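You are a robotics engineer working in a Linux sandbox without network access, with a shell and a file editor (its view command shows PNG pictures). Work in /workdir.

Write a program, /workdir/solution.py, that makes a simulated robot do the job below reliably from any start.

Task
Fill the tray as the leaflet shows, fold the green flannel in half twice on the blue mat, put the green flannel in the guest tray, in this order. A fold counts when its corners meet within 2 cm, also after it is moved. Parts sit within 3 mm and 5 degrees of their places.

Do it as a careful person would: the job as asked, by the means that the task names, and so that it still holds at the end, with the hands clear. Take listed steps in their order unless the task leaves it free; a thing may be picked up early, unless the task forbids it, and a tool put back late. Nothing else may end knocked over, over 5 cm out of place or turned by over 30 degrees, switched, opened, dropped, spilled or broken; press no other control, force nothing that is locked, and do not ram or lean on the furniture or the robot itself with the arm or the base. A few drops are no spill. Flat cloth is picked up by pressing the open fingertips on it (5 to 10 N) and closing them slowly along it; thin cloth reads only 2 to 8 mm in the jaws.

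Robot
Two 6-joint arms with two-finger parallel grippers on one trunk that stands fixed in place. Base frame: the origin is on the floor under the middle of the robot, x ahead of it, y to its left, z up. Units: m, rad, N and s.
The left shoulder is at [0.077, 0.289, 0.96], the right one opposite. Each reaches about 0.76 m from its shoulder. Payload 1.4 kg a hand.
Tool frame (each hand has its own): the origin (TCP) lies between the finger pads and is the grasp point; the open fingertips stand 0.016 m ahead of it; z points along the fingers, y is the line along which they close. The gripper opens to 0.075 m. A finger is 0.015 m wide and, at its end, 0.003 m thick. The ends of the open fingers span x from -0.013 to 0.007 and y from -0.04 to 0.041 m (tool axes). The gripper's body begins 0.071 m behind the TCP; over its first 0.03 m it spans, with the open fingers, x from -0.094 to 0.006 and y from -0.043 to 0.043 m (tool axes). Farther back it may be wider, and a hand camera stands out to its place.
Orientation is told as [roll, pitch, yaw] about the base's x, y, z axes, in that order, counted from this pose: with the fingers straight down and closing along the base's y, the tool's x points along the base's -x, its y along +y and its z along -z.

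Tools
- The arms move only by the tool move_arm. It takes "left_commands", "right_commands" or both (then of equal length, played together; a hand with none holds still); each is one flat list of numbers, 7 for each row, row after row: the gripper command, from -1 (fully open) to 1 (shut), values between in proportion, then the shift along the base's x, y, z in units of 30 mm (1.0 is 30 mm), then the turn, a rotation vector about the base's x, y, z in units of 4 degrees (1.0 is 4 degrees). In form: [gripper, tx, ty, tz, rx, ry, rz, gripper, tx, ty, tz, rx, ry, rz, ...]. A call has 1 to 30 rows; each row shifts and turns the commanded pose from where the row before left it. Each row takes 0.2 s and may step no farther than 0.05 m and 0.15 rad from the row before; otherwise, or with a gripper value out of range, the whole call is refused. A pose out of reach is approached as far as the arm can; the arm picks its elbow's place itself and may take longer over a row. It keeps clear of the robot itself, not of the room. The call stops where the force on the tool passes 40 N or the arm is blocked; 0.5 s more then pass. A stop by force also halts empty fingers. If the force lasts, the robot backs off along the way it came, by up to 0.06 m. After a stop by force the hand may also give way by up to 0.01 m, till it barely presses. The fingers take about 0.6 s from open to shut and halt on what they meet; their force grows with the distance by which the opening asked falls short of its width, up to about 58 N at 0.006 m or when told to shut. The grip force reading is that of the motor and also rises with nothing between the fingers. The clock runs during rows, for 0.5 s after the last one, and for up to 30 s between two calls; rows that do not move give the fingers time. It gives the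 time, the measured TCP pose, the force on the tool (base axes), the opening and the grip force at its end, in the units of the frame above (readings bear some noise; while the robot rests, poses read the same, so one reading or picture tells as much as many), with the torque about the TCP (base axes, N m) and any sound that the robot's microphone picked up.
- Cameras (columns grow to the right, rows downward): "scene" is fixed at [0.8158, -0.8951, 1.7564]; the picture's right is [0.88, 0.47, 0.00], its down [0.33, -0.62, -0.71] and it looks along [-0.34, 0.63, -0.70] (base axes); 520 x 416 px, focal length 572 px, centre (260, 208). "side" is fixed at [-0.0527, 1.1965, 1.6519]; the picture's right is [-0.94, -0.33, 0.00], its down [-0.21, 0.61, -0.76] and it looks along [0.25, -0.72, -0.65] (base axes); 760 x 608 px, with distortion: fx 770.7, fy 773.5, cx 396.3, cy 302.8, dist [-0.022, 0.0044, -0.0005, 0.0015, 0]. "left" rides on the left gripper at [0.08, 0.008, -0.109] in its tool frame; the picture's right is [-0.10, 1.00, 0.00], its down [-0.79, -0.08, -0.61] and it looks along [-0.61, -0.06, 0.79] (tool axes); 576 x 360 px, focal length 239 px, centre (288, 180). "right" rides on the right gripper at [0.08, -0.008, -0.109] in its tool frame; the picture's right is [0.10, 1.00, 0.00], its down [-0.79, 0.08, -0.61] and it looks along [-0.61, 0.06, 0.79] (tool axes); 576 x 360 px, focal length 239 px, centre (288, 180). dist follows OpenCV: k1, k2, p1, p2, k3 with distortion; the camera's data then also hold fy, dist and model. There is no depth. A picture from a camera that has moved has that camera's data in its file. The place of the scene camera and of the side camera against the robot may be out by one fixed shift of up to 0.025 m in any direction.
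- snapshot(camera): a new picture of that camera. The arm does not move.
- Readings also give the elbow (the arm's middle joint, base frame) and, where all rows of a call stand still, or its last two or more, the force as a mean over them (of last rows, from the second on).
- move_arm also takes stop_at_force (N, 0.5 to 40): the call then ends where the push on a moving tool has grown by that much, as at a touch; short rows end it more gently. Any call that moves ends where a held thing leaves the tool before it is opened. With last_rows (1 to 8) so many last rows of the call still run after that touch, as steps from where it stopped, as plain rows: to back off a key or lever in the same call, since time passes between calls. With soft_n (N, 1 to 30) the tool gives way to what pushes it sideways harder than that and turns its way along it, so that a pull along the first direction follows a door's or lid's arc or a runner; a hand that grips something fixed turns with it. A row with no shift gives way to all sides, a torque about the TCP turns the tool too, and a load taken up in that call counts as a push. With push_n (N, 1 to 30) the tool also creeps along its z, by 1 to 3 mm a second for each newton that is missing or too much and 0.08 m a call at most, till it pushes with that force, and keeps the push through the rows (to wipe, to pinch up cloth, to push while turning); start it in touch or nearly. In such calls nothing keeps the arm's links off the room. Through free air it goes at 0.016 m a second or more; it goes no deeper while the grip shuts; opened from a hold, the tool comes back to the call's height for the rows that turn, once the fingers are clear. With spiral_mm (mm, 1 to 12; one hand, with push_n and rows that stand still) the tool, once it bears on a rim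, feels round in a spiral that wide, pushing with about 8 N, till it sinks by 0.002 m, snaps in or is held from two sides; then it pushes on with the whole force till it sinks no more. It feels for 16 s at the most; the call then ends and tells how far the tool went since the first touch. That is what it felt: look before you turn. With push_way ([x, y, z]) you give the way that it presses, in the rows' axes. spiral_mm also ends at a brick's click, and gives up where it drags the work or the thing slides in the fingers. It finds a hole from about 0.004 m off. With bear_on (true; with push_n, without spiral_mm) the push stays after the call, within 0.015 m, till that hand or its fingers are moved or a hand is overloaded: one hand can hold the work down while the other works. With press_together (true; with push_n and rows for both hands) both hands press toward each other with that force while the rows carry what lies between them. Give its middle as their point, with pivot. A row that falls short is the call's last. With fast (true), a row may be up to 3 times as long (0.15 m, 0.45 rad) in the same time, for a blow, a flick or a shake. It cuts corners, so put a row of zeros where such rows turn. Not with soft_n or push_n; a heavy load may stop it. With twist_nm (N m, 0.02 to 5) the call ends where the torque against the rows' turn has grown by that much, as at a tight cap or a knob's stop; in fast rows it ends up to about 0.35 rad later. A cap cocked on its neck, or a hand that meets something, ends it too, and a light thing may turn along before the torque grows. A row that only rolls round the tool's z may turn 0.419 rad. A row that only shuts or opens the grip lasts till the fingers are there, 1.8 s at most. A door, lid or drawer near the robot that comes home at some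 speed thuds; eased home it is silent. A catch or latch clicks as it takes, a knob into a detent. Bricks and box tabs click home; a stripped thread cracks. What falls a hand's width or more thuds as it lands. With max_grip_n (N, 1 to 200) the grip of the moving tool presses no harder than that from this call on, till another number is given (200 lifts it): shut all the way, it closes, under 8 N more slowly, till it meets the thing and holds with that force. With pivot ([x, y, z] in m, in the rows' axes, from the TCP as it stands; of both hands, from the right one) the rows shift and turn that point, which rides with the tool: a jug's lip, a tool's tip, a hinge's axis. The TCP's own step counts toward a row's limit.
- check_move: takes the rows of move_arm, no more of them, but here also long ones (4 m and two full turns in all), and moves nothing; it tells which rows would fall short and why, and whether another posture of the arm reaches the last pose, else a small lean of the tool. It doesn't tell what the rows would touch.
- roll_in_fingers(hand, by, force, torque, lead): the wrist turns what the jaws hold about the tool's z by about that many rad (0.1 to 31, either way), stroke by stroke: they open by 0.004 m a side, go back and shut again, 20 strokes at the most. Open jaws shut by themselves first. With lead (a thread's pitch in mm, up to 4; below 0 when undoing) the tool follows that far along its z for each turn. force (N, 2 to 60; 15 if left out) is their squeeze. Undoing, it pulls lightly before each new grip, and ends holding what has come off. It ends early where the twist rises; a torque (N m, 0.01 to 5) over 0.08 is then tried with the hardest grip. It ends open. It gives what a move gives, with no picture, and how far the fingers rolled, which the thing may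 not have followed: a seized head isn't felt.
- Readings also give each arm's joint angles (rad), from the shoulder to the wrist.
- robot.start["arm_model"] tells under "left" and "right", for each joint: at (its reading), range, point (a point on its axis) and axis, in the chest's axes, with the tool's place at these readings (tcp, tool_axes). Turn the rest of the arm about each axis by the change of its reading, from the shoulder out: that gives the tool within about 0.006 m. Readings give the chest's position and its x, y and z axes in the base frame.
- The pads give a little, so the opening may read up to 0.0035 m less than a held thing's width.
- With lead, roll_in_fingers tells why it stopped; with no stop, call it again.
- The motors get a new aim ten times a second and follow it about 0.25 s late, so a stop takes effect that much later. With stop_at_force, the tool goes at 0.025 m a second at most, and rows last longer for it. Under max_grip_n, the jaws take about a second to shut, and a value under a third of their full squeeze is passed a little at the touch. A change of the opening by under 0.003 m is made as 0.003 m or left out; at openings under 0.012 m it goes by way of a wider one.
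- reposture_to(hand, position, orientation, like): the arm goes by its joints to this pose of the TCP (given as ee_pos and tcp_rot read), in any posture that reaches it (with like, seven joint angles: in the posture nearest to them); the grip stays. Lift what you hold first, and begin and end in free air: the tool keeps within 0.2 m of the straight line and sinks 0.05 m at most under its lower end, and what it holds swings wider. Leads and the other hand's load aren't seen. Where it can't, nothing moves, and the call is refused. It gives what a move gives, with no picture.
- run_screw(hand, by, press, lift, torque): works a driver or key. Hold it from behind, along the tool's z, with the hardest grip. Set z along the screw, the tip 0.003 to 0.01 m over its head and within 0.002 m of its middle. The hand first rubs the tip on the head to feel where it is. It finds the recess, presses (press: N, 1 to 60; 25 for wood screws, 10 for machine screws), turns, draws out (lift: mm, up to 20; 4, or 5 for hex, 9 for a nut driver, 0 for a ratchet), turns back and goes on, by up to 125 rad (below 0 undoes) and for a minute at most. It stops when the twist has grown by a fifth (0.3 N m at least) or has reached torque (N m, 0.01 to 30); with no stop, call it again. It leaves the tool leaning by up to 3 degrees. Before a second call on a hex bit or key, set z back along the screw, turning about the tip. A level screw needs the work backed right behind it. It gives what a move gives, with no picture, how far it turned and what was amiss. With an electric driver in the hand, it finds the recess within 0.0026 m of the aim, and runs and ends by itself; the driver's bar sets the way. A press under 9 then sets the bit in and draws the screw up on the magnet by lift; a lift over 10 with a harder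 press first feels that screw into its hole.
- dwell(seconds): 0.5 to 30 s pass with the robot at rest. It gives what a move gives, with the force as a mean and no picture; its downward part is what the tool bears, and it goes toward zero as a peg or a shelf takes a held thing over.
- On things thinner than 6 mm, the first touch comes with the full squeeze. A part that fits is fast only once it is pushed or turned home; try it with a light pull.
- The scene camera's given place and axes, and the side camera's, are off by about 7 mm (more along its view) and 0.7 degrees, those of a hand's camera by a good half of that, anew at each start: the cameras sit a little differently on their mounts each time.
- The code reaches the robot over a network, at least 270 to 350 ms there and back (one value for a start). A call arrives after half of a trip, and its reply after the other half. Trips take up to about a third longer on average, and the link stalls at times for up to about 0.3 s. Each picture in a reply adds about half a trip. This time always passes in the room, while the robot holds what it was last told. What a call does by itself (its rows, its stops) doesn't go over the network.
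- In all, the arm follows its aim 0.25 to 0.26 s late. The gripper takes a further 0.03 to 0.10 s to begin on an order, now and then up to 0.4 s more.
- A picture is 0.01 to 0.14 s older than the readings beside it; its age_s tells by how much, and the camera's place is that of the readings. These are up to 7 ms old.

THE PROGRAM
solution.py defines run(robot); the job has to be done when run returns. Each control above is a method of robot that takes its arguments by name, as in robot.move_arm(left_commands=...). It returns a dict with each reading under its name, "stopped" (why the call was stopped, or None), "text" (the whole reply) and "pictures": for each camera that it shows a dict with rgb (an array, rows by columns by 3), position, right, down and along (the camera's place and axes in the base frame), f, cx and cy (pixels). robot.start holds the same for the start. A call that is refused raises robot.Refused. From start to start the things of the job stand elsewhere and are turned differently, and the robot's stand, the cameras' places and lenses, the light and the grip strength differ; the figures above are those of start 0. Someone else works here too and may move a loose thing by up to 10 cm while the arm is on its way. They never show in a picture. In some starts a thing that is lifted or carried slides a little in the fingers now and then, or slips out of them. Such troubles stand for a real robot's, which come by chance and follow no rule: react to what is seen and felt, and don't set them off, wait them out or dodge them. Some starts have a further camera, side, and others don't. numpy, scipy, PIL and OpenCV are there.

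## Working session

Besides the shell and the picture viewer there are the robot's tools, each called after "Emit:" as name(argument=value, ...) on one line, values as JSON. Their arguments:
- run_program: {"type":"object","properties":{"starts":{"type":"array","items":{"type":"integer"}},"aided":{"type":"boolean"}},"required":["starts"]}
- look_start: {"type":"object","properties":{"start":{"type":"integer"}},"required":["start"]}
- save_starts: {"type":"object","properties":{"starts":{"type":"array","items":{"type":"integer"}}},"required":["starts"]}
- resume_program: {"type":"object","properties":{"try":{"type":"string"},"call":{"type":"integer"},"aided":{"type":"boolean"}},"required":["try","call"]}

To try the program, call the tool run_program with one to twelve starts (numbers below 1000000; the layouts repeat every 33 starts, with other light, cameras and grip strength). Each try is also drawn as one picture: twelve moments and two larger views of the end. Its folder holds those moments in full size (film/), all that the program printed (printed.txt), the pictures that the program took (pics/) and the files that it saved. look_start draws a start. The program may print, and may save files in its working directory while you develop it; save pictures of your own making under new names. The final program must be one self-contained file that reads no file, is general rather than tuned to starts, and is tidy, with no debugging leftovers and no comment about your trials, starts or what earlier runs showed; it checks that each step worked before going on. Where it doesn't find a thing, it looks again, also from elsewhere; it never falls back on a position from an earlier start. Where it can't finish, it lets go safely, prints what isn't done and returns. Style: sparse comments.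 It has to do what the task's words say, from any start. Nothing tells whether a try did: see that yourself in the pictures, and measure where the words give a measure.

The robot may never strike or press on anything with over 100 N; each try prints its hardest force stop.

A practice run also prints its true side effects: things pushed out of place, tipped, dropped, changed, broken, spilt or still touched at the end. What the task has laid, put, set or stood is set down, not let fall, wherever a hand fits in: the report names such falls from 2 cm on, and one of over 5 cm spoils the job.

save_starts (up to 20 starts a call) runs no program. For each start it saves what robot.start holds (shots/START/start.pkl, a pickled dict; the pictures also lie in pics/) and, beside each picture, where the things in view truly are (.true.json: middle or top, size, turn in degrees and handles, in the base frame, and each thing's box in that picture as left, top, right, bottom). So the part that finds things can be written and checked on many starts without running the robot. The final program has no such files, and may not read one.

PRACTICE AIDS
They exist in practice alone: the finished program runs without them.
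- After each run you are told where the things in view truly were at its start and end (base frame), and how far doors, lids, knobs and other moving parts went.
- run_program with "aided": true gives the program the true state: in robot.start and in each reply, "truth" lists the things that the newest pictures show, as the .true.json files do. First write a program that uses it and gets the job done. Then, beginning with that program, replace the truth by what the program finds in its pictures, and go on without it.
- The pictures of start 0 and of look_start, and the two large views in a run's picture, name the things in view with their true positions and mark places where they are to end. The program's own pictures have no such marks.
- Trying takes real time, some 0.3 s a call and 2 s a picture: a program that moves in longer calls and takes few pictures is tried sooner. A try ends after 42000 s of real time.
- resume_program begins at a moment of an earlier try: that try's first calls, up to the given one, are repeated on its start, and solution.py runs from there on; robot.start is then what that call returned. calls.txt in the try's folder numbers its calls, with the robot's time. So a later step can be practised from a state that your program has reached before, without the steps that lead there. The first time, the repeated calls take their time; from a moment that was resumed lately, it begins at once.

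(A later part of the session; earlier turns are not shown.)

```bash
cd /workdir; cat src/world.py; cat src/cam.py
```

```text
# ---------------------------------------------------------------- tray and mat

TRAY_HALF, TRAY_HIGH = np.array([0.165, 0.108]), 0.028
BAY, BAY_HALF, BAY_FLOOR = np.array([-0.057, 0.0]), 0.1, 0.008
HOLES = [((0.139, 0.078), 0.016), ((0.139, 0.026), 0.016), ((0.139, -0.026), 0.016), ((0.139, -0.078), 0.013)]
POT_SEAT, DISH_SEAT = (0.081, -0.056), (0.081, 0.048)
POT_FLOOR, DISH_FLOOR, HOLE_FLOOR, TUBE_FLOOR = 0.0147, 0.0205, 0.008, 0.012
MAT_HALF = np.array([0.21, 0.28])
MAT_HUES = np.array([0.158, -0.174])
RIM, FOOT, HOLE, HEM = range(4)


def circle(centre, radius, count):
    a = np.arange(count) * 2 * np.pi / count
    normals = np.c_[np.cos(a), np.sin(a)]
    return np.array(centre) + radius * normals, normals


def oblong(centre, half, step, cut=0.004):
    points, normals = [], []
    for n in np.array([(1.0, 0.0), (-1.0, 0.0), (0.0, 1.0), (0.0, -1.0)]):
        along = np.abs(n[::-1])
        length = along @ half - cut
        for t in np.linspace(-length, length, int(2 * length / step)):
            points.append(centre + n * half + t * along)
            normals.append(n)
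    return np.array(points), np.array(normals)


def table_edges():
    """Rows of: point, the way its wall faces, kind."""
    rows = []

    def add(outline, facing, z, kind):
        points, normals = outline
        rows.append(np.c_[points, np.full(len(points), z), facing * normals, np.tile([0, kind], (len(points), 1))])

    for centre, radius in HOLES:
        add(circle(centre, radius - 0.00015, 24), -1, TRAY_HIGH, HOLE)
    for outline, facing, floor in ((circle(POT_SEAT, 0.0249, 36), -1, POT_FLOOR),
                                   (oblong(DISH_SEAT, np.array([0.028, 0.04]), 0.004), -1, DISH_FLOOR),
                                   (oblong(BAY, np.full(2, BAY_HALF), 0.006, 0.008), -1, BAY_FLOOR),
                                   (oblong((0, 0), TRAY_HALF, 0.007), 1, 0.0)):
        add(outline, facing, TRAY_HIGH, RIM)
        add(outline, facing, floor, FOOT)
    add(oblong((0, 0), MAT_HALF + 0.0001, 0.011), 1, 0.0003, HEM)
    return np.vstack(rows)


EDGES = table_edges()
EDGE_KIND = EDGES[:, 6].astype(int)
ON_MAT = EDGE_KIND == HEM


def placed_edges(tray, mat, chosen=slice(None)):
    rows, on_mat = EDGES[chosen], ON_MAT[chosen, None]
    points = np.where(on_mat, carry(flat_pose(mat), rows[:, :3]), carry(flat_pose(tray), rows[:, :3]))
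    return points, np.where(on_mat, rows[:, 3:6] @ rz(mat[2]).T, rows[:, 3:6] @ rz(tray[2]).T)


def scan_table(view, on_mat, centre, span):
    """Search a picture for the mat or the tray; gives x, y, yaw and how well it matched."""
    step, pad = 0.003, 130
    count = (np.array(span) / step).astype(int)
    xs, ys = (c + step * np.arange(-n - pad, n + pad + 1) for c, n in zip(centre, count))
    z = TABLE + (0 if on_mat else TRAY_HIGH)
    uv = view.project(np.stack(np.broadcast_arrays(xs[:, None], ys[None], z), -1))
    plan = sample(view.blue if on_mat else np.log(view.light), uv)
    slope = slopes(plan, 1.6 if on_mat else 1.0)[..., ::-1] * view.sees(uv, 6)[..., None]
    slope /= np.maximum(norm(slope), 0.035 if on_mat else 0.08)[..., None]
    rows = EDGES[ON_MAT if on_mat else (EDGE_KIND == RIM) | (EDGE_KIND == HOLE)][::2]
    best = (-np.inf, None)
    for yaw in np.radians(np.arange(-20, 20.1, 2.5)):
        points, facing = rows[:, :3] @ rz(yaw).T, rows[:, 3:6] @ rz(yaw).T
        shown = (facing @ unit(view.pose[0] - at(centre, z)) > 0.15) | (rows[:, 6] >= HOLE)
        score = 0
        for (i, j), n in zip(np.round(points[shown, :2] / step).astype(int) + pad, facing[shown, :2].astype(np.float32)):
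            window = slope[i:i + 2 * count[0] + 1, j:j + 2 * count[1] + 1]
            score = score - window[..., 0] * n[0] - window[..., 1] * n[1]
        i, j = np.unravel_index(score.argmax(), score.shape)
        best = max(best, (score[i, j] / shown.sum(), (xs[i + pad], ys[j + pad], yaw)))
    return np.array(best[1]), best[0]


def is_wood(rgb):
    r, g, b = np.moveaxis(rgb, -1, 0)
    return (r > 1.25 * b) & (g > 0.52 * r) & (g < 0.97 * r) & (g > 1.08 * b)


def expected_edges(view, pose, tray, mat):
    points, facing = placed_edges(tray, mat)
    uv = view.project(points, pose)
    shown = ((facing * unit(pose[0] - points)).sum(1) > 0.15) | (EDGE_KIND >= HOLE)
    chosen = np.flatnonzero(shown & view.sees(uv, 4) & (view.local(points, pose)[:, 2] > 0.03))
    normals = view.normals(points[chosen], cross(UP, facing[chosen]), pose)
    outward = ((view.project(points + 1e-4 * facing, pose) - uv)[chosen] * normals).sum(1) > 0
    return chosen, uv[chosen], normals * np.where(outward == (EDGE_KIND[chosen] == FOOT), 1, -1)[:, None]


def find_edges(view, chosen, uv, normals, reach):
    hem = ON_MAT[chosen]
    light, offsets = across(view.light, uv, normals, reach)
    blue = across(view.blue, uv, normals, reach)[0]
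    miss, strength = peaks(rises(np.where(hem[:, None], 1.5 * blue, light / light.mean(1, keepdims=True))), offsets)
    uv = uv + normals * miss[:, None]
    good = (strength > 0.08) & is_wood(sample(view.colour, uv + normals * np.where(hem, -2.5, 2.0)[:, None]))
    return chosen[good], uv[good], normals[good]


def edge_misfit(view, pose, tray, mat, found):
    """Misses in pixels, and their derivatives by the camera's twist, the tray's and the mat's place."""
    chosen, uv, normals = found
    points = placed_edges(tray, mat, chosen)[0]
    pull = view.pull(points, normals, pose)
    places = [np.c_[pull[:, :2], cross(points - at(place, 0), pull)[:, 2]] * (ON_MAT[chosen, None] == is_mat)
              for place, is_mat in ((tray, False), (mat, True))]
    return ((uv - view.project(points, pose)) * normals).sum(1), np.c_[-pull, -cross(points - pose[0], pull), *places]


def edge_weights(miss, scale):
    return 1 / (2.5 * scale) ** 2 / (1 + (miss / scale) ** 2) ** 2


def match_edges(view, pose, tray, mat, spread):
    """The likeliest twist of the camera and shifts of tray and mat, and the edges that bear it out."""
    chosen, uv, normals = expected_edges(view, pose, tray, mat)
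    if len(chosen) < 25:
        return None
    info = np.linalg.inv(spread)
    J = edge_misfit(view, pose, tray, mat, (chosen, uv, normals))[1]
    doubt = np.sqrt(np.percentile((J @ spread * J).sum(1), 80))
    guesses, reaches = [np.zeros(12)], (4, 3, 2, 2)
    if doubt > 2:
        reaches = (9, 7, 5, 4, 3, 2, 2)
        guesses += likely_guesses(view, pose, tray, mat, spread, chosen, normals, min(doubt / 3, 5))
    best = None
    for x in guesses:
        for reach in reaches:
            seen = expected_edges(view, nudged(pose, x), tray + x[6:9], mat + x[9:])
            if len(seen[0]) < 15:
                break
            found = find_edges(view, *seen, reach)
            for scale in (reach / 2, reach / 3, reach / 4):
                miss, J = edge_misfit(view, nudged(pose, x), tray + x[6:9], mat + x[9:], found)
                weight = edge_weights(miss, scale)
                x = x + np.linalg.solve(J.T * weight @ J + info, J.T @ (weight * miss) - info @ x)
        else:
            close = np.abs(miss) < 0.6
            merit = close.sum() - 0.2 * len(seen[0]) - x @ info @ x
            if best is None or merit > best[0]:
                best = merit, x, tuple(a[np.abs(miss) < 1.2] for a in found), seen[0], found[0][close]
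    return best and best[1:]


def likely_guesses(view, pose, tray, mat, spread, chosen, normals, blur):
    keep = EDGE_KIND[chosen] != FOOT
    chosen, normals = chosen[keep][::2], normals[keep][::2]
    points = placed_edges(tray, mat, chosen)[0]
    slope = np.dstack([slopes(np.log(view.light), blur), slopes(1.5 * view.blue, blur)]) * view.free[..., None]
    rng = np.random.default_rng(0)
    xs = rng.multivariate_normal(np.zeros(12), 1.3 * spread, 4000)
    for narrowing in (0.3, 0.15, None):
        moves = np.where(ON_MAT[chosen, None], xs[:, None, 9:11], xs[:, None, 6:8])
        offsets = points + np.pad(moves, ((0, 0), (0, 0), (0, 1))) - (pose[0] + xs[:, None, :3])
        c = offsets @ (Rot.from_rotvec(xs[:, 3:6]).as_matrix() @ pose[1])
        uv = c[..., :2] / np.maximum(c[..., 2:], 1e-3) * view.focal + view.centre
        g = sample(slope, uv)
        g = (np.where(ON_MAT[chosen, None], g[..., 2:], g[..., :2]) * normals).sum(-1)
        order = np.argsort(-(np.clip(g * blur, -0.05, 0.12) * view.sees(uv)).sum(1))
        if narrowing:
            xs = np.repeat(xs[order[:60]], 40, 0) + narrowing * rng.multivariate_normal(np.zeros(12), spread, 2400)
    picked = []
    for k in order[:400]:
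        if len(picked) < 5 and all(norm(uv[k] - uv[j]).mean() > 5 for j in picked):
            picked.append(k)
    return list(xs[picked])


def met_enough(match, count, share):
    return len(match[3]) > max(count, share * len(match[2]))


class World:
    """The arms' flaws and the places of mat and tray, fitted to all hand pictures so far."""

    JITTER = np.diag(np.repeat([0.0005, 0.0012], 3) ** 2)
    ASTRAY = np.diag([0.006, 0.006, 0.006, 0.012, 0.012, 0.012, 0.004, 0.004, 0.02, 1e-5, 1e-5, 1e-5]) ** 2
    FLAWS = {'left': slice(0, 30), 'right': slice(30, 60)}

    def __init__(self, tray, mat):
        self.mean = np.r_[FLAW_MEAN, FLAW_MEAN, mat, tray]
        self.x = self.mean.copy()
        places = np.kron(np.ones((2, 2)), np.diag([0.02, 0.02, 0.015]) ** 2) + np.diag([0.005, 0.005, 0.015] * 2) ** 2
        self.prior = np.zeros((66, 66))
        self.prior[:60, :60], self.prior[60:, 60:] = np.diag(np.tile(FLAW_SPREAD, 2) ** -2), np.linalg.inv(places)
        self.spread = np.linalg.inv(self.prior)
        self.sightings = []

    @property
    def mat(self):
        return self.x[60:63]

    @property
    def tray(self):
        return self.x[-3:]

    def flaws(self, hand):
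        return self.x[self.FLAWS[hand]]

    def tray_may_move(self, by, to=None):
        n = len(self.x)
        start = self.tray if to is None else to
        self.mean = np.r_[self.mean, self.mean[-3:] + start - self.tray]
        self.x = np.r_[self.x, start]
        self.prior = np.pad(self.prior, (0, 3))
        self.prior[n - 3:, n - 3:] += np.kron([[1, -1], [-1, 1]], np.diag(np.array([by, by, 4 * by]) ** -2.0))
        self.solve(1)

    def camera(self, view, tray_at):
        """A hand camera's pose as the fit has it, and the derivative of it, tray and mat by the state."""
        tool, by_flaws = flawed(view.hand, self.flaws(view.hand), *view.state)
        pose = compose(tool, view.mount)
        by_flaws[:3] += cross(by_flaws[3:].T, pose[0] - tool[0]).T
        D = np.zeros((12, len(self.x)))
        D[:6, self.FLAWS[view.hand]] = by_flaws
        D[6:9, tray_at:tray_at + 3] = D[9:, 60:63] = np.eye(3)
        return pose, D

    def sight(self, view, solids):
        """Place a hand's view by the edges in it and learn from it; tells the share of the tray's edges that were met."""
        view.pose, D = self.camera(view, len(self.x) - 3)
        for points in solids:
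            if view.local(points)[:, 2].min() > 0.01:
                view.free[view.hull(points, grow=3)] = 0
        known = D @ self.spread @ D.T
        match = match_edges(view, view.pose, self.tray, self.mat, known + np.pad(self.JITTER, (0, 6)))
        if match is None:
            return None
        if met_enough(match, 25, 0.33):
            self.learn(view, match, known + np.pad(self.JITTER, (0, 6)))
        elif len(match[2]) > 100:
            wider = match_edges(view, view.pose, self.tray, self.mat, known + self.ASTRAY)
            if wider and met_enough(wider, 60, 0.45):
                match = wider
                self.tray_may_move(0.004)
                self.learn(view, match, known + self.ASTRAY)
        on_tray, met = ((~ON_MAT[edges]).sum() for edges in match[2:])
        return met / on_tray if on_tray > 60 else None

    def learn(self, view, match, spread):
        tray_at, x = len(self.x) - 3, match[0]
        self.x = self.x + self.spread @ self.camera(view, tray_at)[1].T @ np.linalg.solve(spread, x)
        own = gap(nudged(view.pose, x), self.camera(view, tray_at)[0])
        self.sightings.append([view.lens(), match[1], tray_at, own])
        self.solve(4 if len(self.sightings) < 15 else 2)
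        view.pose = nudged(self.camera(view, tray_at)[0], self.sightings[-1][3])

    def solve(self, rounds):
        steady = np.linalg.inv(self.JITTER)
        for _ in range(rounds):
            H, g, backs = self.prior.copy(), self.prior @ (self.mean - self.x), []
            for view, found, tray_at, own in self.sightings:
                pose, D = self.camera(view, tray_at)
                miss, J = edge_misfit(view, nudged(pose, own), self.x[tray_at:tray_at + 3], self.mat, found)
                weight = edge_weights(miss, 0.5)
                A, b = J.T * weight @ J, J.T @ (weight * miss)
                K = np.linalg.inv(A[:6, :6] + steady)
                alone = K @ (b[:6] - steady @ own)
                H += D.T @ (A - A[:, :6] @ K @ A[:6]) @ D
                g += D.T @ (b - A[:, :6] @ alone)
                backs.append((alone, K @ A[:6] @ D))
            self.spread = np.linalg.inv(H)
            step = self.spread @ g
            self.x = self.x + step
            for sighting, (alone, follow) in zip(self.sightings, backs):
                sighting[3] = sighting[3] + alone - follow @ step


# ---------------------------------------------------------------- pictures

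def sample(image, uv):
    flat = np.clip(uv, -9e3, 9e3).astype(np.float32).reshape(-1, 2)
    grid = np.resize(flat, (len(flat) // 1024 + 1, 1024, 2))
    out = cv2.remap(image, grid, None, cv2.INTER_LINEAR, borderMode=cv2.BORDER_REPLICATE)
    return out.reshape(-1, *image.shape[2:])[:len(flat)].reshape(uv.shape[:-1] + image.shape[2:])


def slopes(image, blur):
    soft = cv2.GaussianBlur(image, (0, 0), blur)
    return np.dstack([cv2.Sobel(soft, -1, 1, 0), cv2.Sobel(soft, -1, 0, 1)]) / 8


def across(image, uv, normals, reach):
    """Profiles of an image across edge points, in quarter pixels, and their offsets."""
    offsets = np.arange(-reach - 1.5, reach + 1.51, 0.25)
    along = normals[:, ::-1] * [1, -1]
    line = uv[:, None] + offsets[:, None] * normals[:, None]
    return sum(sample(image, line + k * along[:, None]) for k in (-1, 0, 1)) / 3, offsets


def rises(profiles):
    return 4 * ndimage.gaussian_filter1d(profiles, 2.5, axis=1, order=1)


def peaks(strength, offsets):
    """Where along each profile the strength peaks, and how high; 0 if it does so at an end."""
    strength, offsets = strength[:, 5:-5], offsets[5:-5]
    best = strength.argmax(1)
    i = np.clip(best, 1, len(offsets) - 2)
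    a, b, c = (strength[np.arange(len(i)), i + k] for k in (-1, 0, 1))
    return offsets[i] + 0.125 * np.clip((a - c) / np.minimum(a - 2 * b + c, -1e-9), -1, 1), b * (best == i)


class View:
    def __init__(self, picture):
        self.rgb = np.ascontiguousarray(picture['rgb'], np.uint8)
        self.focal = np.array([picture['f'], picture.get('fy', picture['f'])], float)
        self.centre = np.array([picture['cx'], picture['cy']], float) - 0.5
        if np.any(picture.get('dist', 0)):
            K = np.vstack([np.c_[np.diag(self.focal), self.centre], UP])
            self.rgb = cv2.undistort(self.rgb, K, np.array(picture['dist'], float))
        axes = np.array([picture['right'], picture['down'], picture['along']]).T
        self.given = self.pose = np.array(picture['position'], float), Rot.from_matrix(axes).as_matrix()
        self.colour = self.rgb.astype(np.float32) + 4
        self.light = self.colour[..., 0] + self.colour[..., 1]
        self.blue = (self.colour[..., 2] - self.colour[..., 0]) / (1.5 * np.percentile(self.colour[::4, ::4], 75))
        self.free = np.ones(self.rgb.shape[:2], np.uint8)
        self.hues = self.grain = None

    def lens(self):
        """A copy without the pixels."""
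        bare = copy.copy(self)
        bare.rgb = bare.colour = bare.light = bare.blue = bare.free = bare.hues = bare.grain = None
        return bare

    def local(self, points, pose=None):
        p, R = pose or self.pose
        return (np.asarray(points) - p) @ R

    def project(self, points, pose=None):
        c = self.local(points, pose)
        return c[..., :2] / np.maximum(c[..., 2:], 1e-3) * self.focal + self.centre

    def rays(self, uv):
        xy = (np.asarray(uv, float) - self.centre) / self.focal
        return np.concatenate([xy, np.ones_like(xy[..., :1])], -1) @ self.pose[1].T

    def on_plane(self, uv, z):
        d = self.rays(uv)
        return self.pose[0] + d * ((z - self.pose[0][2]) / np.minimum(d[..., 2:], -1e-6))

    def sees(self, uv, border=3):
        h, w = self.free.shape
        u, v = np.moveaxis(np.round(np.clip(uv, -9e3, 9e3)).astype(int), -1, 0)
        inside = (u >= border) & (u < w - border) & (v >= border) & (v < h - border)
        return inside & (self.free[np.clip(v, 0, h - 1), np.clip(u, 0, w - 1)] > 0)

    def normals(self, points, tangents, pose=None):
        t = unit(self.project(points + 1e-4 * tangents, pose) - self.project(points, pose))
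        return t[:, ::-1] * [-1, 1]

    def pull(self, points, normals, pose=None):
        """How far points move along their picture normals per metre that they move in the room."""
        c = self.local(points, pose)
        n = normals * self.focal / c[:, 2:]
        return np.c_[n, -(n * c[:, :2]).sum(1) / c[:, 2]] @ (pose or self.pose)[1].T

    def hull(self, points, pose=None, grow=0):
        mask = np.zeros_like(self.free)
        corners = cv2.convexHull(np.round(np.clip(self.project(points, pose), -3e3, 3e3) * 8).astype(np.int32))
        cv2.fillConvexPoly(mask, corners, 1, shift=3)
        if grow:
            cv2.polylines(mask, [corners], True, 1, 2 * grow, shift=3)
        return mask > 0

    def mask_gripper(self, mount, opening):
        for side in (-1, 1):
            slices = finger_corners(opening, side)
            for pair in zip(slices, slices[1:]):
                self.free[self.hull(np.vstack(pair), mount, 2)] = 0
        body = list(itertools.product((-0.095, 0.008), (-0.046, 0.046), (-0.058, -0.1)))
        self.free[self.hull(body, mount, 2)] = 0


# Edges of the open fingers as their camera sees them, in mm in the tool's frame.
FINGER_EDGES = np.array([
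    [5.1, -39.8, 15.8, 5.1, -44.5, -10.8], [5.3, -44.2, -10.9, 5.6, -59.4, -47.8], [-6.5, -37.2, 15.4, 2.3, -37.5, 16.2],
    [-44.7, -38.8, -27.8, -4.9, -36.7, 16.7], [5.5, 38.6, 15.9, -3.7, 38.1, 14.7], [-5.2, 37.6, 15.8, -52.6, 40.5, -37.2],
    [5.1, 45.7, -11.1, 5.0, 41.0, 15.7], [5.5, 62.8, -53.2, 5.3, 45.4, -11.2], [5.2, -38.4, 15.1, 7.1, -40.3, 14.1],
    [5.8, 41.1, 15.3, 4.3, 38.4, 15.7], [11.9, -56.3, -55.6, 3.6, -61.8, -67.6], [7.7, 61.3, -60.0, 7.5, 61.1, -53.9]]) / 1000


def fit_mount(views, mount):
    """The camera's true pose in the tool's frame, from the outline of the open fingers."""
    view, image = views[0], np.mean([v.light for v in views], 0)
    spans = [(e[:3], e[3:], np.linspace(0.15, 0.85, max(3, int(norm(e[3:] - e[:3]) / 0.003)))) for e in FINGER_EDGES]
    points = np.vstack([a + shares[:, None] * (b - a) for a, b, shares in spans])
    normals = view.normals(points, np.vstack([np.tile(unit(b - a), (len(shares), 1)) for a, b, shares in spans]), mount)
    shifts = np.array(list(itertools.product(np.arange(-0.011, 0.0111, 0.001), repeat=3)))
    slope = sample(slopes(np.sqrt(image), 2), view.project(points[::2] - shifts[:, None], mount))
    twist = np.r_[shifts[np.clip((slope * normals[::2]).sum(-1), -0.15, 0.35).sum(1).argmax()], 0, 0, 0]
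    prior = np.diag(0.2 / np.repeat([0.004, 0.004], 3) ** 2)
    for reach in (4, 4, 3, 3, 2, 2, 2):
        pose = nudged(mount, twist)
        profiles, offsets = across(image, view.project(points, pose), normals, reach)
        miss, strength = peaks(rises(profiles), offsets)
        weight = (strength > 10) / (1 + (miss / (0.2 * reach)) ** 2)
        pull = view.pull(points, normals, pose)
        J = -np.c_[pull, cross(points - pose[0], pull)]
        twist = twist + np.linalg.solve(J.T * weight @ J + prior, J.T @ (weight * miss) - prior @ twist)
    return nudged(mount, twist)
```

```bash
cd /workdir; cat src/dev.py src/z0.py src/q0.py src/q1.py; cat tools/vw.py; grep -n "^def \|^class \|^[A-Z_]* = " src/kin.py
```

```text
# ---- development hooks
import pickle, time, traceback, atexit
np.set_printoptions(precision=4, suppress=True, linewidth=170)
LOG = []
def say(*a):
    with open('say.txt', 'a') as f: print(f'[{DEV["n"]} {DEV["t"]:.0f}s]', *a, file=f)
DEV = dict(n=0, t=0.0, truth=None, views=0)
_call, _picture, _place = Rig.call, Rig.picture, Rig.place_view
def call_(self, control, **kw):
    r = _call(self, control, **kw); DEV['n'] += 1; DEV['t'] = r['t']; DEV['text'] = r['text']
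    if r['stopped'] or 'out of reach' in r['text']:
        say('STOP', r['stopped'], [l for l in r['text'].split('\n') if 'reach' in l or 'sound' in l or 'heard' in l], {h: tip_of(a.pose).round(3) for h, a in self.arms.items() if a.grip > .9})
    return r
class Spy:
    def __init__(s, robot): s.r = robot; s.start = robot.start; s.Refused = robot.Refused; DEV['truth'] = robot.start.get('truth')
    def __getattr__(s, n): return getattr(s.r, n)
    def snapshot(s, camera):
        r = s.r.snapshot(camera=camera); DEV['n'] += 1; DEV['truth'] = r.get('truth'); return r
def picture_(self, camera):
    v = _picture(self, camera); v.n = DEV['n']; v.truth = DEV['truth']; v.camera = camera
    if camera not in self.arms: keep(v)
    return v
def keep(v):
    d = {k: w for k, w in v.__dict__.items() if k not in ('colour', 'light', 'blue', 'rgb', 'free', 'hues', 'grain')}
    d['png'] = cv2.imencode('.png', v.rgb)[1]
    with open('views.pkl', 'ab') as f: pickle.dump(d, f)
def place_(self, v):
    _place(self, v); v.world = (self.world.tray.copy(), self.world.mat.copy()); v.cast = np.median(self.casts[v.camera], 0) if self.casts.get(v.camera) else np.zeros(2); keep(v); return v
Rig.call, Rig.picture, Rig.place_view = call_, picture_, place_
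def true_of(name):
    return next((t for t in DEV['truth'] or [] if t['name'] == name and 'centre' in t), None)
_run = run
def run(robot):
    t = time.process_time()
    try: _run(Spy(robot))
    except Exception:
        say(traceback.format_exc())
    say('cpu', time.process_time() - t)

def rebuild(name): return object.__new__(globals()[name])
class Saver(pickle.Pickler):
    def persistent_id(s, o):
        if isinstance(o, type) and globals().get(o.__name__) is o and o.__module__ == Rig.__module__: return o.__name__
        for n in ('TUBE', 'DISH', 'SOAP', 'POT', 'CANDLE', 'LID'):
            if o is globals().get(n, s): return n
        if isinstance(o, Spy): return 'robot'
def save_rig(rig, extra=None):
    with open(f'rig_{DEV["n"]}.pkl', 'wb') as f: Saver(f).dump((rig, extra, DEV['n']))
def load_rig(robot, path):
    u = type('U', (pickle.Unpickler,), {'persistent_load': lambda s, n: robot if n == 'robot' else globals()[n]})(open(path, 'rb'))
    rig, extra, DEV['n'] = u.load()
    return rig, extra
def mine(rig, p):
    """true point -> my frame"""
    t = DEV['tray']
    return np.asarray(p, float) + at(rig.world.tray[:2] - t[:2], 0)

def flannel(): return true_of('green flannel')
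def tell(tag=''):
    t = flannel()
    say(tag, t and {k: t[k] for k in ('centre', 'own_corners', 'top_z', 'lies_open') if k in t})
def begin(robot):
    rig = Rig(robot)
    for t in robot.start.get('truth') or []:
        if t['name'] == 'blue mat': DEV['tray'] = np.array(t.get('top', t.get('centre'))) - [0.025, 0.425, 0]
    rig.first = get_bearings(rig); rig.first = None
    say('world', rig.world.tray, rig.world.mat, DEV.get('tray'))
    return rig
def corners(rig): return np.array([mine(rig, c) for c in flannel()['own_corners']])
def mm(a):
    if isinstance(a, (list, tuple)): return '[' + ' '.join(mm(b) for b in a) + ']'
    if isinstance(a, np.ndarray): return '(' + ','.join(mm(b) for b in a) + ')'
    return '%.0f' % (a * 1000) if isinstance(a, float) else str(a)
def note(tag, f, *a):
    rig = f.rig
    if 'taken' in tag or tag in ('down', 'down2', 'over bay'): rig.picture('scene')
    out = [tag] + [mm(b) for b in a]
    if flannel():
        c = corners(rig); out += ['| T', mm(c - [0, 0, TABLE]), 'open', flannel().get('lies_open')]
        DEV.setdefault('log', []).append((tag, a, c, {h: (arm.pose, arm.opening) for h, arm in rig.arms.items()}))
        pickle.dump(DEV['log'], open('notes.pkl', 'wb'))
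        for arm in rig.arms.values():
            if arm.grip > .9:
                d = c - tip_of(arm.pose); k = norm(d).argmin(); out += ['|', arm.hand[0], k, mm(d[k]), 'w%.1f' % (arm.opening * 1000)]
    say(*out)
def spread_of(rig):
    c = corners(rig)[:, :2]
    return mm(np.array([norm(c[i] - c[j]) for i, j in ((0, 1), (1, 2), (2, 3), (3, 0), (0, 2), (1, 3))]))
def resume(robot, path):
    rig, DEV['tray'] = load_rig(robot, '/workdir/runs/' + path)
    return rig

TN = dict(zip(['green bottle','orange bottle','pink bottle','toothpaste','dish','soap','pot','candle','lid'],['green mini bottle','orange mini bottle','pink mini bottle','mini toothpaste','teal dish','lilac soap','china pot','red votive candle','bamboo lid']))
def tenth(a): return '(' + ','.join('%.1f' % (x * 1000) for x in a[:3]) + ('|' + ','.join('%.1f' % np.degrees(x) for x in a[3:]) if len(a) > 3 else '') + ')'
def error_of(rig, part, pose):
    t = true_of(TN[part.name])
    if not t: return '?'
    tray = true_of('guest tray'); DEV['tray_now'] = tray or DEV.get('tray_now')
    m = DEV['tray_now']['centre'] if DEV['tray_now'] else DEV['tray']
    c = rz(rig.world.tray[2]) @ (np.array(t['centre']) - at(m, 0)) + at(rig.world.tray, 0)
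    out = 'err' + mm(carry(pose, part.shape.middle) - c)
    if not part.shape.is_round: out += '%.0f' % np.degrees(wrap(bearing(pose[1][:, 0]) - np.radians(t['yaw']) - rig.world.tray[2], np.pi))
    return out + (' tilt%s' % t['tilt'] if t.get('tilt') else '') + (' at' + mm(np.array(t['centre']) - at(m, TABLE + part.shape.height / 2)) if DEV.pop('at', 0) else '')
def show(f, part, a):
    if isinstance(a, Fit): return 'm%.2f c%.2f s%.1f ' % (a.met, a.colour, a.seen) + error_of(f.rig, part, a.pose)
    if isinstance(a, list): return '[' + '; '.join('%.2f ' % b.met + tenth(gap(b.pose, part.pose)) for b in a) + ']'
    if isinstance(a, Move): return '%s grip%d lean%.1f merit%.2f %s' % (a.arm.hand, part.grips.index(a.grip), a.lean, a.merit, 'seat' if a.seats else 'stop')
    if isinstance(a, np.ndarray): return tenth(a)
    return '%.1f' % (a * 1000) if isinstance(a, float) else str(a)
cloth_note = note
def note(tag, f, *a):
    if not isinstance(f, Filler): return cloth_note(tag, f, *a)
    if tag == 'refit' and a[1].seen == 0: return
    if tag == 'check': DEV['at'] = 1
    say(tag, a[0].name, *[show(f, a[0], b) for b in a[1:]])

def run(robot):
    rig = begin(robot); f = Filler(rig); f.survey()
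    for part in f.parts:
        save_rig(rig, (DEV['tray'], f))
        f.seat(part)
    rig.picture('scene')
from env import *
use('kin','cam','world')
def views(run):
    out=[]
    with open((glob.glob(f'/workdir/runs/{run}/views.pkl') or glob.glob(f'/workdir/runs/{run}*/views.pkl'))[0],'rb') as f:
        while True:
            try: d=pickle.load(f)
            except EOFError: break
            v=object.__new__(View); v.__dict__.update(d); v.grain=None; v.rgb=cv2.imdecode(d['png'],1)
            v.colour = v.rgb.astype(np.float32) + 4
            v.light = v.colour[..., 0] + v.colour[..., 1]
            v.blue = (v.colour[..., 2] - v.colour[..., 0]) / (1.5 * np.percentile(v.colour[::4, ::4], 75))
            v.free = np.ones(v.rgb.shape[:2], np.uint8)
            logs=np.log(cv2.GaussianBlur(v.colour,(0,0),0.8)); v.hues=(logs[...,1:2]-logs[...,::2]-getattr(v,'cast',0)).astype(np.float32)
            if hasattr(v,'mount'): v.mask_gripper(v.mount,v.opening)
            out.append(v)
    return out
def tile(v,w=400,h=260):
    im=v.rgb
    if v.camera in('scene','side'):
        t=[t for t in v.truth or [] if t['name']=='green flannel']
        c=v.project(np.array(t[0]['centre']) if t else np.array([.38,.33,.8]))
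        s=0.5*v.focal[0]/norm(v.pose[0]-[.38,.33,.8])/h*1.1
        return cv2.warpAffine(im,np.array([[s,0,c[0]-s*w/2],[0,s,c[1]-s*h/2]]),(w,h),flags=cv2.WARP_INVERSE_MAP|cv2.INTER_CUBIC)
    return cv2.resize(im,(w,round(w*360/576)),interpolation=cv2.INTER_AREA)
if __name__=='__main__':
    V=views(sys.argv[1])
    if ',' in sys.argv[2]: ns=[int(n) for n in sys.argv[2].split(',') if n]; V=[v for v in V if v.n in ns]
    else:
        lo,hi=int(sys.argv[2]),int(sys.argv[3])
        cams=sys.argv[4].split(',') if len(sys.argv)>4 else None
        V=[v for v in V if lo<=v.n<=hi and (cams is None or v.camera in cams)]
    V=V[:24]
    sheet([tile(v) for v in V],min(4,len(V)),'/workdir/v/a.png',1,[f'{v.n} {v.camera}' for v in V]); print([v.n for v in V])
13:TABLE = 0.74
14:UP = np.array([0.0, 0.0, 1.0])
17:class Trouble(Exception):
23:def rx(a):
28:def ry(a):
33:def rz(a):
38:def turn(vec):
42:def turn_vec(R):
46:def wrap(a, period=2 * np.pi):
50:def norm(v):
54:def unit(v):
58:def cross(a, b):
62:def bearing(v):
66:def at(xy, z):
70:def compose(a, b):
74:def invert(a):
78:def carry(pose, points):
82:def nudged(pose, twist):
86:def shifted(pose, shift):
90:def gap(a, b):
94:def between(a, b, share):
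98:def flat_pose(xy_yaw, z=TABLE):
104:DOWN = np.diag([-1.0, 1.0, -1.0])
105:SIDE = {'left': 1.0, 'right': -1.0}
106:Q_LOW = np.array([-2.583, -1.536, 0.035, -1.536, 0.035, -2.059])
107:Q_HIGH = np.array([3.019, 2.059, 3.054, 1.536, 3.107, 2.059])
109:TCP_FROM_WRIST = np.array([0.044, 0.0, 0.1663])
110:LINK_MASS = np.array([1.5, 1.0, 0.47, 0.4, 0.6])
111:JOINT_STIFFNESS = np.array([130.0, 78.0, 135.0, 24.0, 50.0, 20.0])
112:JAW = 0.075
113:TIP = 0.016
116:def tool_rot(heading, lean, spin=0.0):
121:def tip_of(pose):
125:def tip_pose(tip, R):
129:def arm_base(hand):
133:def chain(hand, q):
148:def fk(hand, q):
152:def ik(hand, pose):
172:def slack(q):
179:def gravity_torques(tool, points, axes):
188:FLAW_MEAN = np.r_[np.radians([0, 0, 0, 0, 0, 0, 0, 0.04, 0.04, 0.38, 1.2, 0, -0.11, 0, 0, 0, -0.06, 0]),
190:FLAW_SPREAD = np.r_[np.radians([0.7, 0.5, 0.5, 2.5, 2.5, 2.5, 0.01, 0.04, 0.06, 0.15, 0.5, 0.01, 0.06, 0.04, 0.05, 0.05, 0.05, 0.06]),
192:MOST_STRAIN = 0.165
195:def jacobian(tool, points, axes):
199:def strain(hand, flaws, q):
213:def flawed(hand, flaws, read, q, sense):
225:def joints_for(hand, flaws, pose):
236:FINGER = np.array([[0.016, -0.007, 0.0035], [-0.011, -0.030, 0.008], [-0.025, -0.044, 0.014],
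238:FINGER_NEAR = 0.006
241:def finger_corners(opening, side):
```

```bash
cd /workdir; sed -n 100,242p src/kin.py; grep -n "soap\|STOP\|lid" runs/029_start31/say.txt | cut -c1-170 | head -70
```

```text
# ---------------------------------------------------------------- arms

DOWN = np.diag([-1.0, 1.0, -1.0])
SIDE = {'left': 1.0, 'right': -1.0}
Q_LOW = np.array([-2.583, -1.536, 0.035, -1.536, 0.035, -2.059])
Q_HIGH = np.array([3.019, 2.059, 3.054, 1.536, 3.107, 2.059])
UPPER, FORE, FORE_BEND, WRIST = 0.264, np.hypot(0.245, 0.06), np.arctan2(0.06, 0.245), 0.074
TCP_FROM_WRIST = np.array([0.044, 0.0, 0.1663])
LINK_MASS = np.array([1.5, 1.0, 0.47, 0.4, 0.6])
JOINT_STIFFNESS = np.array([130.0, 78.0, 135.0, 24.0, 50.0, 20.0])
JAW = 0.075
TIP = 0.016


def tool_rot(heading, lean, spin=0.0):
    """Fingers down, leaning forward along the heading, then spun about their own line."""
    return rz(heading) @ ry(-lean) @ rz(spin) @ DOWN


def tip_of(pose):
    return pose[0] + TIP * pose[1][:, 2]


def tip_pose(tip, R):
    return np.asarray(tip, float) - TIP * R[:, 2], R


def arm_base(hand):
    return np.array([0.06, 0.3 * SIDE[hand], 0.96])


def chain(hand, q):
    s = -SIDE[hand]
    R1 = rz(s * q[0])
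    shoulder = arm_base(hand) + 0.02 * R1[:, 0]
    elbow = shoulder + UPPER * (R1 @ ry(q[1]))[:, 2]
    wrist = elbow + FORE * (R1 @ ry(q[1] + q[2] - FORE_BEND))[:, 2]
    R4 = R1 @ ry(q[1] + q[2] + q[3] - np.pi)
    centre = wrist - WRIST * R4[:, 2]
    R5 = R4 @ rx(-s * (q[4] - np.pi / 2))
    R = R5 @ rz(-s * q[5]) @ DOWN
    points = np.array([arm_base(hand), shoulder, elbow, wrist, centre, centre])
    axes = np.array([s * UP, R1[:, 1], R1[:, 1], R1[:, 1], -s * R4[:, 0], -s * R5[:, 2]])
    return (centre + R @ TCP_FROM_WRIST, R), points, axes


def fk(hand, q):
    return chain(hand, q)[0]


def ik(hand, pose):
    p, R = pose
    s = -SIDE[hand]
    c = p - R @ TCP_FROM_WRIST - arm_base(hand)
    yaw = bearing(c)
    M = rz(-yaw) @ R @ DOWN
    side = -np.arcsin(min(1.0, max(-1.0, M[1, 2])))
    pitch = np.arctan2(M[0, 2], M[2, 2])
    spin = np.arctan2(M[1, 0], M[1, 1])
    r = np.hypot(c[0], c[1]) - 0.02 + WRIST * np.sin(pitch)
    z = c[2] + WRIST * np.cos(pitch)
    bend = (r * r + z * z - UPPER ** 2 - FORE ** 2) / (2 * UPPER * FORE)
    if abs(bend) > 1:
        return None
    bend = np.arccos(bend)
    lift = np.arctan2(r, z) - np.arctan2(FORE * np.sin(bend), UPPER + FORE * np.cos(bend))
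    elbow = bend + FORE_BEND
    return np.array([s * yaw, lift, elbow, wrap(pitch + np.pi - lift - elbow), np.pi / 2 - s * side, -s * spin])


def slack(q):
    """How far the joints are from their ends and from the stretched elbow."""
    if q is None:
        return -1.0
    return min((q - Q_LOW).min(), (Q_HIGH - q).min(), (q[2] - FORE_BEND - 0.2) / 2)


def gravity_torques(tool, points, axes):
    R = tool[1]
    centres = np.vstack([(points[1:4] + points[2:5]) / 2, points[4] + 0.02 * R[:, 2], points[4] + R @ [0.01, 0, 0.08]])
    arms = centres[None] - points[:, None]
    torques = 9.8 * LINK_MASS * (arms[..., 0] * axes[:, None, 1] - arms[..., 1] * axes[:, None, 0])
    return np.triu(torques, -1).sum(1)


# An arm's errors: joint zeros, sag per N m, play, then the twists of its foot and of its tool.
FLAW_MEAN = np.r_[np.radians([0, 0, 0, 0, 0, 0, 0, 0.04, 0.04, 0.38, 1.2, 0, -0.11, 0, 0, 0, -0.06, 0]),
                  0.008, 0, 0, np.radians([0, -1.0, 0]), np.zeros(6)]
FLAW_SPREAD = np.r_[np.radians([0.7, 0.5, 0.5, 2.5, 2.5, 2.5, 0.01, 0.04, 0.06, 0.15, 0.5, 0.01, 0.06, 0.04, 0.05, 0.05, 0.05, 0.06]),
                    0.012, 0.008, 0.004, np.radians([0.4, 0.7, 0.7]), np.full(3, 0.0012), np.radians([0.3, 0.3, 0.3])]
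MOST_STRAIN = 0.165


def jacobian(tool, points, axes):
    return np.hstack([cross(axes, tool[0] - points), axes]).T


def strain(hand, flaws, q):
    """The joint turns that stand for the foot's twist, and their derivative by it."""
    tool, points, axes = chain(hand, q)
    foot = np.eye(6)
    foot[:3, 3:] = cross(np.eye(3), tool[0] - points[0]).T
    by_foot = np.linalg.solve(jacobian(tool, points, axes), foot)
    turns = by_foot @ flaws[18:24]
    k = np.abs(turns).argmax()
    if abs(turns[k]) <= MOST_STRAIN:
        return turns, by_foot
    share = MOST_STRAIN / abs(turns[k])
    return share * turns, share * (by_foot - np.outer(turns, by_foot[k]) / turns[k])


def flawed(hand, flaws, read, q, sense):
    """The tool's true pose for a read one, and its derivative by the flaws."""
    links = chain(hand, q)
    load = gravity_torques(*links)
    slipped = q + flaws[:6] + flaws[6:12] * load + flaws[12:18] * sense
    turns, by_foot = strain(hand, flaws, slipped)
    true = chain(hand, slipped + turns)
    p, R = compose(compose(true[0], compose(invert(links[0]), read)), (flaws[24:27], turn(flaws[27:30])))
    joints = jacobian(*links)
    return (p, R), np.hstack([joints, joints * load, joints * sense, jacobian(*true) @ by_foot, np.kron(np.eye(2), R)])


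def joints_for(hand, flaws, pose):
    """The joint readings that put the tool truly there, or None."""
    q = true = ik(hand, compose(pose, invert((flaws[24:27], turn(flaws[27:30])))))
    if q is None:
        return None
    for _ in range(3):
        q = true - strain(hand, flaws, q)[0]
    return q - flaws[:6] - flaws[6:12] * gravity_torques(*chain(hand, q))


# A finger's slices in the tool's frame: z, x of its far edge, thickness.
FINGER = np.array([[0.016, -0.007, 0.0035], [-0.011, -0.030, 0.008], [-0.025, -0.044, 0.014],
                   [-0.040, -0.066, 0.020], [-0.048, -0.095, 0.023], [-0.071, -0.095, 0.025]])
FINGER_NEAR = 0.006


def finger_corners(opening, side):
    return np.array([[[x, side * (opening / 2 + y), z] for x in (far, FINGER_NEAR) for y in (0, thick)] for z, far, thick in FINGER])
7:[39 75s] found soap m0.94 c0.99 s3.7 err(0,-0,-0)-0
10:[39 75s] found lid m0.73 c0.87 s2.6 err(-1,-0,0)
37:[70 137s] refit soap m0.76 c0.92 s0.9 err(1,-2,-0)-0
38:[70 137s] refit lid m0.77 c0.99 s0.9 err(-1,-1,0)
64:[105 192s] refit soap m0.65 c0.85 s1.0 err(1,-1,-0)0
120:[192 329s] refit soap m0.94 c0.99 s3.7 err(1,-1,-0)-0
123:[192 329s] refit lid m0.73 c0.84 s2.6 err(-0,-0,0)
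128:[203 352s] refit soap m0.90 c0.99 s3.7 err(1,-0,-0)0
131:[203 352s] refit lid m0.74 c0.85 s2.6 err(-0,-0,0)
136:[214 375s] refit soap m0.93 c0.99 s3.7 err(0,-0,-0)0
139:[214 375s] refit lid m0.75 c0.87 s2.6 err(-0,-0,0)
144:[225 397s] refit soap m0.92 c0.99 s3.8 err(0,-1,-0)-0
147:[225 397s] refit lid m0.73 c0.87 s2.7 err(-0,-0,0)
151:[227 403s] refit soap m0.86 c0.96 s1.0 err(-0,-1,-0)0
173:[261 457s] refit soap m0.88 c0.96 s1.0 err(1,-0,-0)-0
174:[261 457s] refit lid m0.81 c0.99 s1.0 err(0,-1,0)
228:[336 574s] plan soap left grip1 lean0.7 merit0.57 seat
229:[338 581s] refit soap m0.99 c0.92 s0.4 err(-1,-0,-0)0
230:[341 585s] refit soap m0.71 c0.96 s1.0 err(-0,0,-0)-0
231:[344 589s] refit soap m0.74 c0.96 s1.0 err(0,0,-0)-0
232:[345 591s] close in soap (-0.2,-1.1,-1.8|-0.1,0.2,-0.2)
233:[346 592s] close in soap (0.9,0.3,4.0|0.1,-0.3,0.3)
234:[347 594s] close in soap (-0.0,0.9,2.0|0.2,-0.2,0.2)
235:[348 595s] close in soap (1.0,-0.5,3.2|-0.3,-0.1,-0.1)
236:[349 597s] close in soap (0.8,-0.3,0.8|-0.4,-0.2,-0.1)
237:[351 600s] shut soap -0.3
238:[352 600s] gripped soap m0.25 c0.96 s0.7 err(1,1,-1)-1
239:[354 602s] held soap m0.77 c0.96 s0.7 err(1,-0,1)-1 tilt1 [0.25 (0.0,-0.0,0.0|-0.0,-0.0,0.0); 0.77 (-0.3,0.2,2.1|1.3,1.9,0.0)]
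240:[356 608s] held soap m0.90 c0.96 s0.7 err(0,-1,0)-1 tilt2 [0.44 (-0.0,-0.0,0.1|-0.1,0.0,0.1); 0.90 (-0.0,-0.3,-0.4|-2.0,0.0,0.1)]
242:[360 614s] held soap m0.82 c0.96 s0.7 err(1,-1,0)-1 tilt1 [0.82 (0.0,0.0,-0.1|0.1,0.0,-0.0); 0.85 (0.0,0.2,-0.1|0.5,0.0,0.0)]
244:[361 616s] over soap 8.0 (-0.1,1.4,-1.3|-0.1,0.3,0.0)
245:[362 618s] over soap 5.0 (0.9,0.3,0.9|-0.1,-0.0,-0.0)
246:[363 619s] over soap 3.0 (1.5,-0.1,1.3|-0.2,-0.3,-0.0)
247:[364 620s] over soap 2.0 (-0.1,-0.1,0.7|-0.1,-0.1,-0.0)
248:[365 622s] in soap 10.0 (-1.3,0.2,-1.9|0.1,0.1,0.3) 2.8
249:[366 623s] in soap 4.0 (-2.1,0.2,-1.2|0.2,0.1,0.2) 4.0
250:[367 625s] in soap 0.0 (-0.1,0.5,-0.1|0.1,0.0,0.1) 4.1
251:[367 625s] lowered soap True
252:[368 625s] held soap m0.68 c0.92 s0.3 err(1,-1,-0)-0 [0.68 (-0.0,0.0,-0.2|0.1,0.0,0.0); 0.75 (0.0,0.1,-0.3|0.1,-0.0,0.0)]
254:[368 625s] letting go soap (0.9,-0.5,0.0|0.0,-0.0,-1.1)
255:[373 634s] check soap m0.01 c0.00 s0.7 err(8,-5,-83)-73 tilt29 at(72,54,108) (-0.0,-0.2,0.0|0.0,0.0,0.0)
256:[374 639s] plan lid left grip0 lean0.4 merit0.97 seat
257:[376 645s] refit lid m0.80 c0.99 s1.0 err(-1,-1,0)
258:[379 650s] refit lid m0.63 c0.62 s1.0 err(-0,-0,0)
259:[382 654s] refit lid m0.69 c0.90 s1.0 err(-0,1,-0)
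260:[383 656s] close in lid (-6.3,13.1,-15.0|2.5,1.6,0.2)
261:[384 658s] close in lid (-6.3,13.8,-13.0|2.7,1.7,0.2)
262:[385 660s] close in lid (-8.1,16.2,-5.3|2.9,2.1,0.2)
263:[386 661s] close in lid (7.6,-11.7,15.9|-2.6,-1.5,-0.1)
264:[387 663s] close in lid (6.6,-11.9,15.1|-2.6,-1.6,0.1)
265:[388 665s] close in lid (8.2,-17.2,14.8|-3.4,-2.1,0.2)
266:[390 667s] shut lid 20.5
267:[390 667s] trouble lid the lid is not in the fingers
269:[404 700s] refit lid m0.02 c0.16 s2.6 err(23,-853,740)
270:[404 700s] found lid m0.24 c0.95 s4.5 err(303,-675,768)
271:[404 700s] plan lid None
272:[404 700s] trouble lid the lid cannot be taken
274:[415 724s] found lid m0.22 c0.93 s4.8 err(282,-690,768)
275:[415 724s] plan lid None
276:[415 724s] trouble lid the lid cannot be taken
278:[426 748s] found lid m0.24 c0.93 s4.0 err(430,-918,740)
279:[426 748s] plan lid None
280:[426 748s] trouble lid the lid cannot be taken
282:[437 772s] found lid m0.26 c0.95 s4.5 err(304,-675,768)
```

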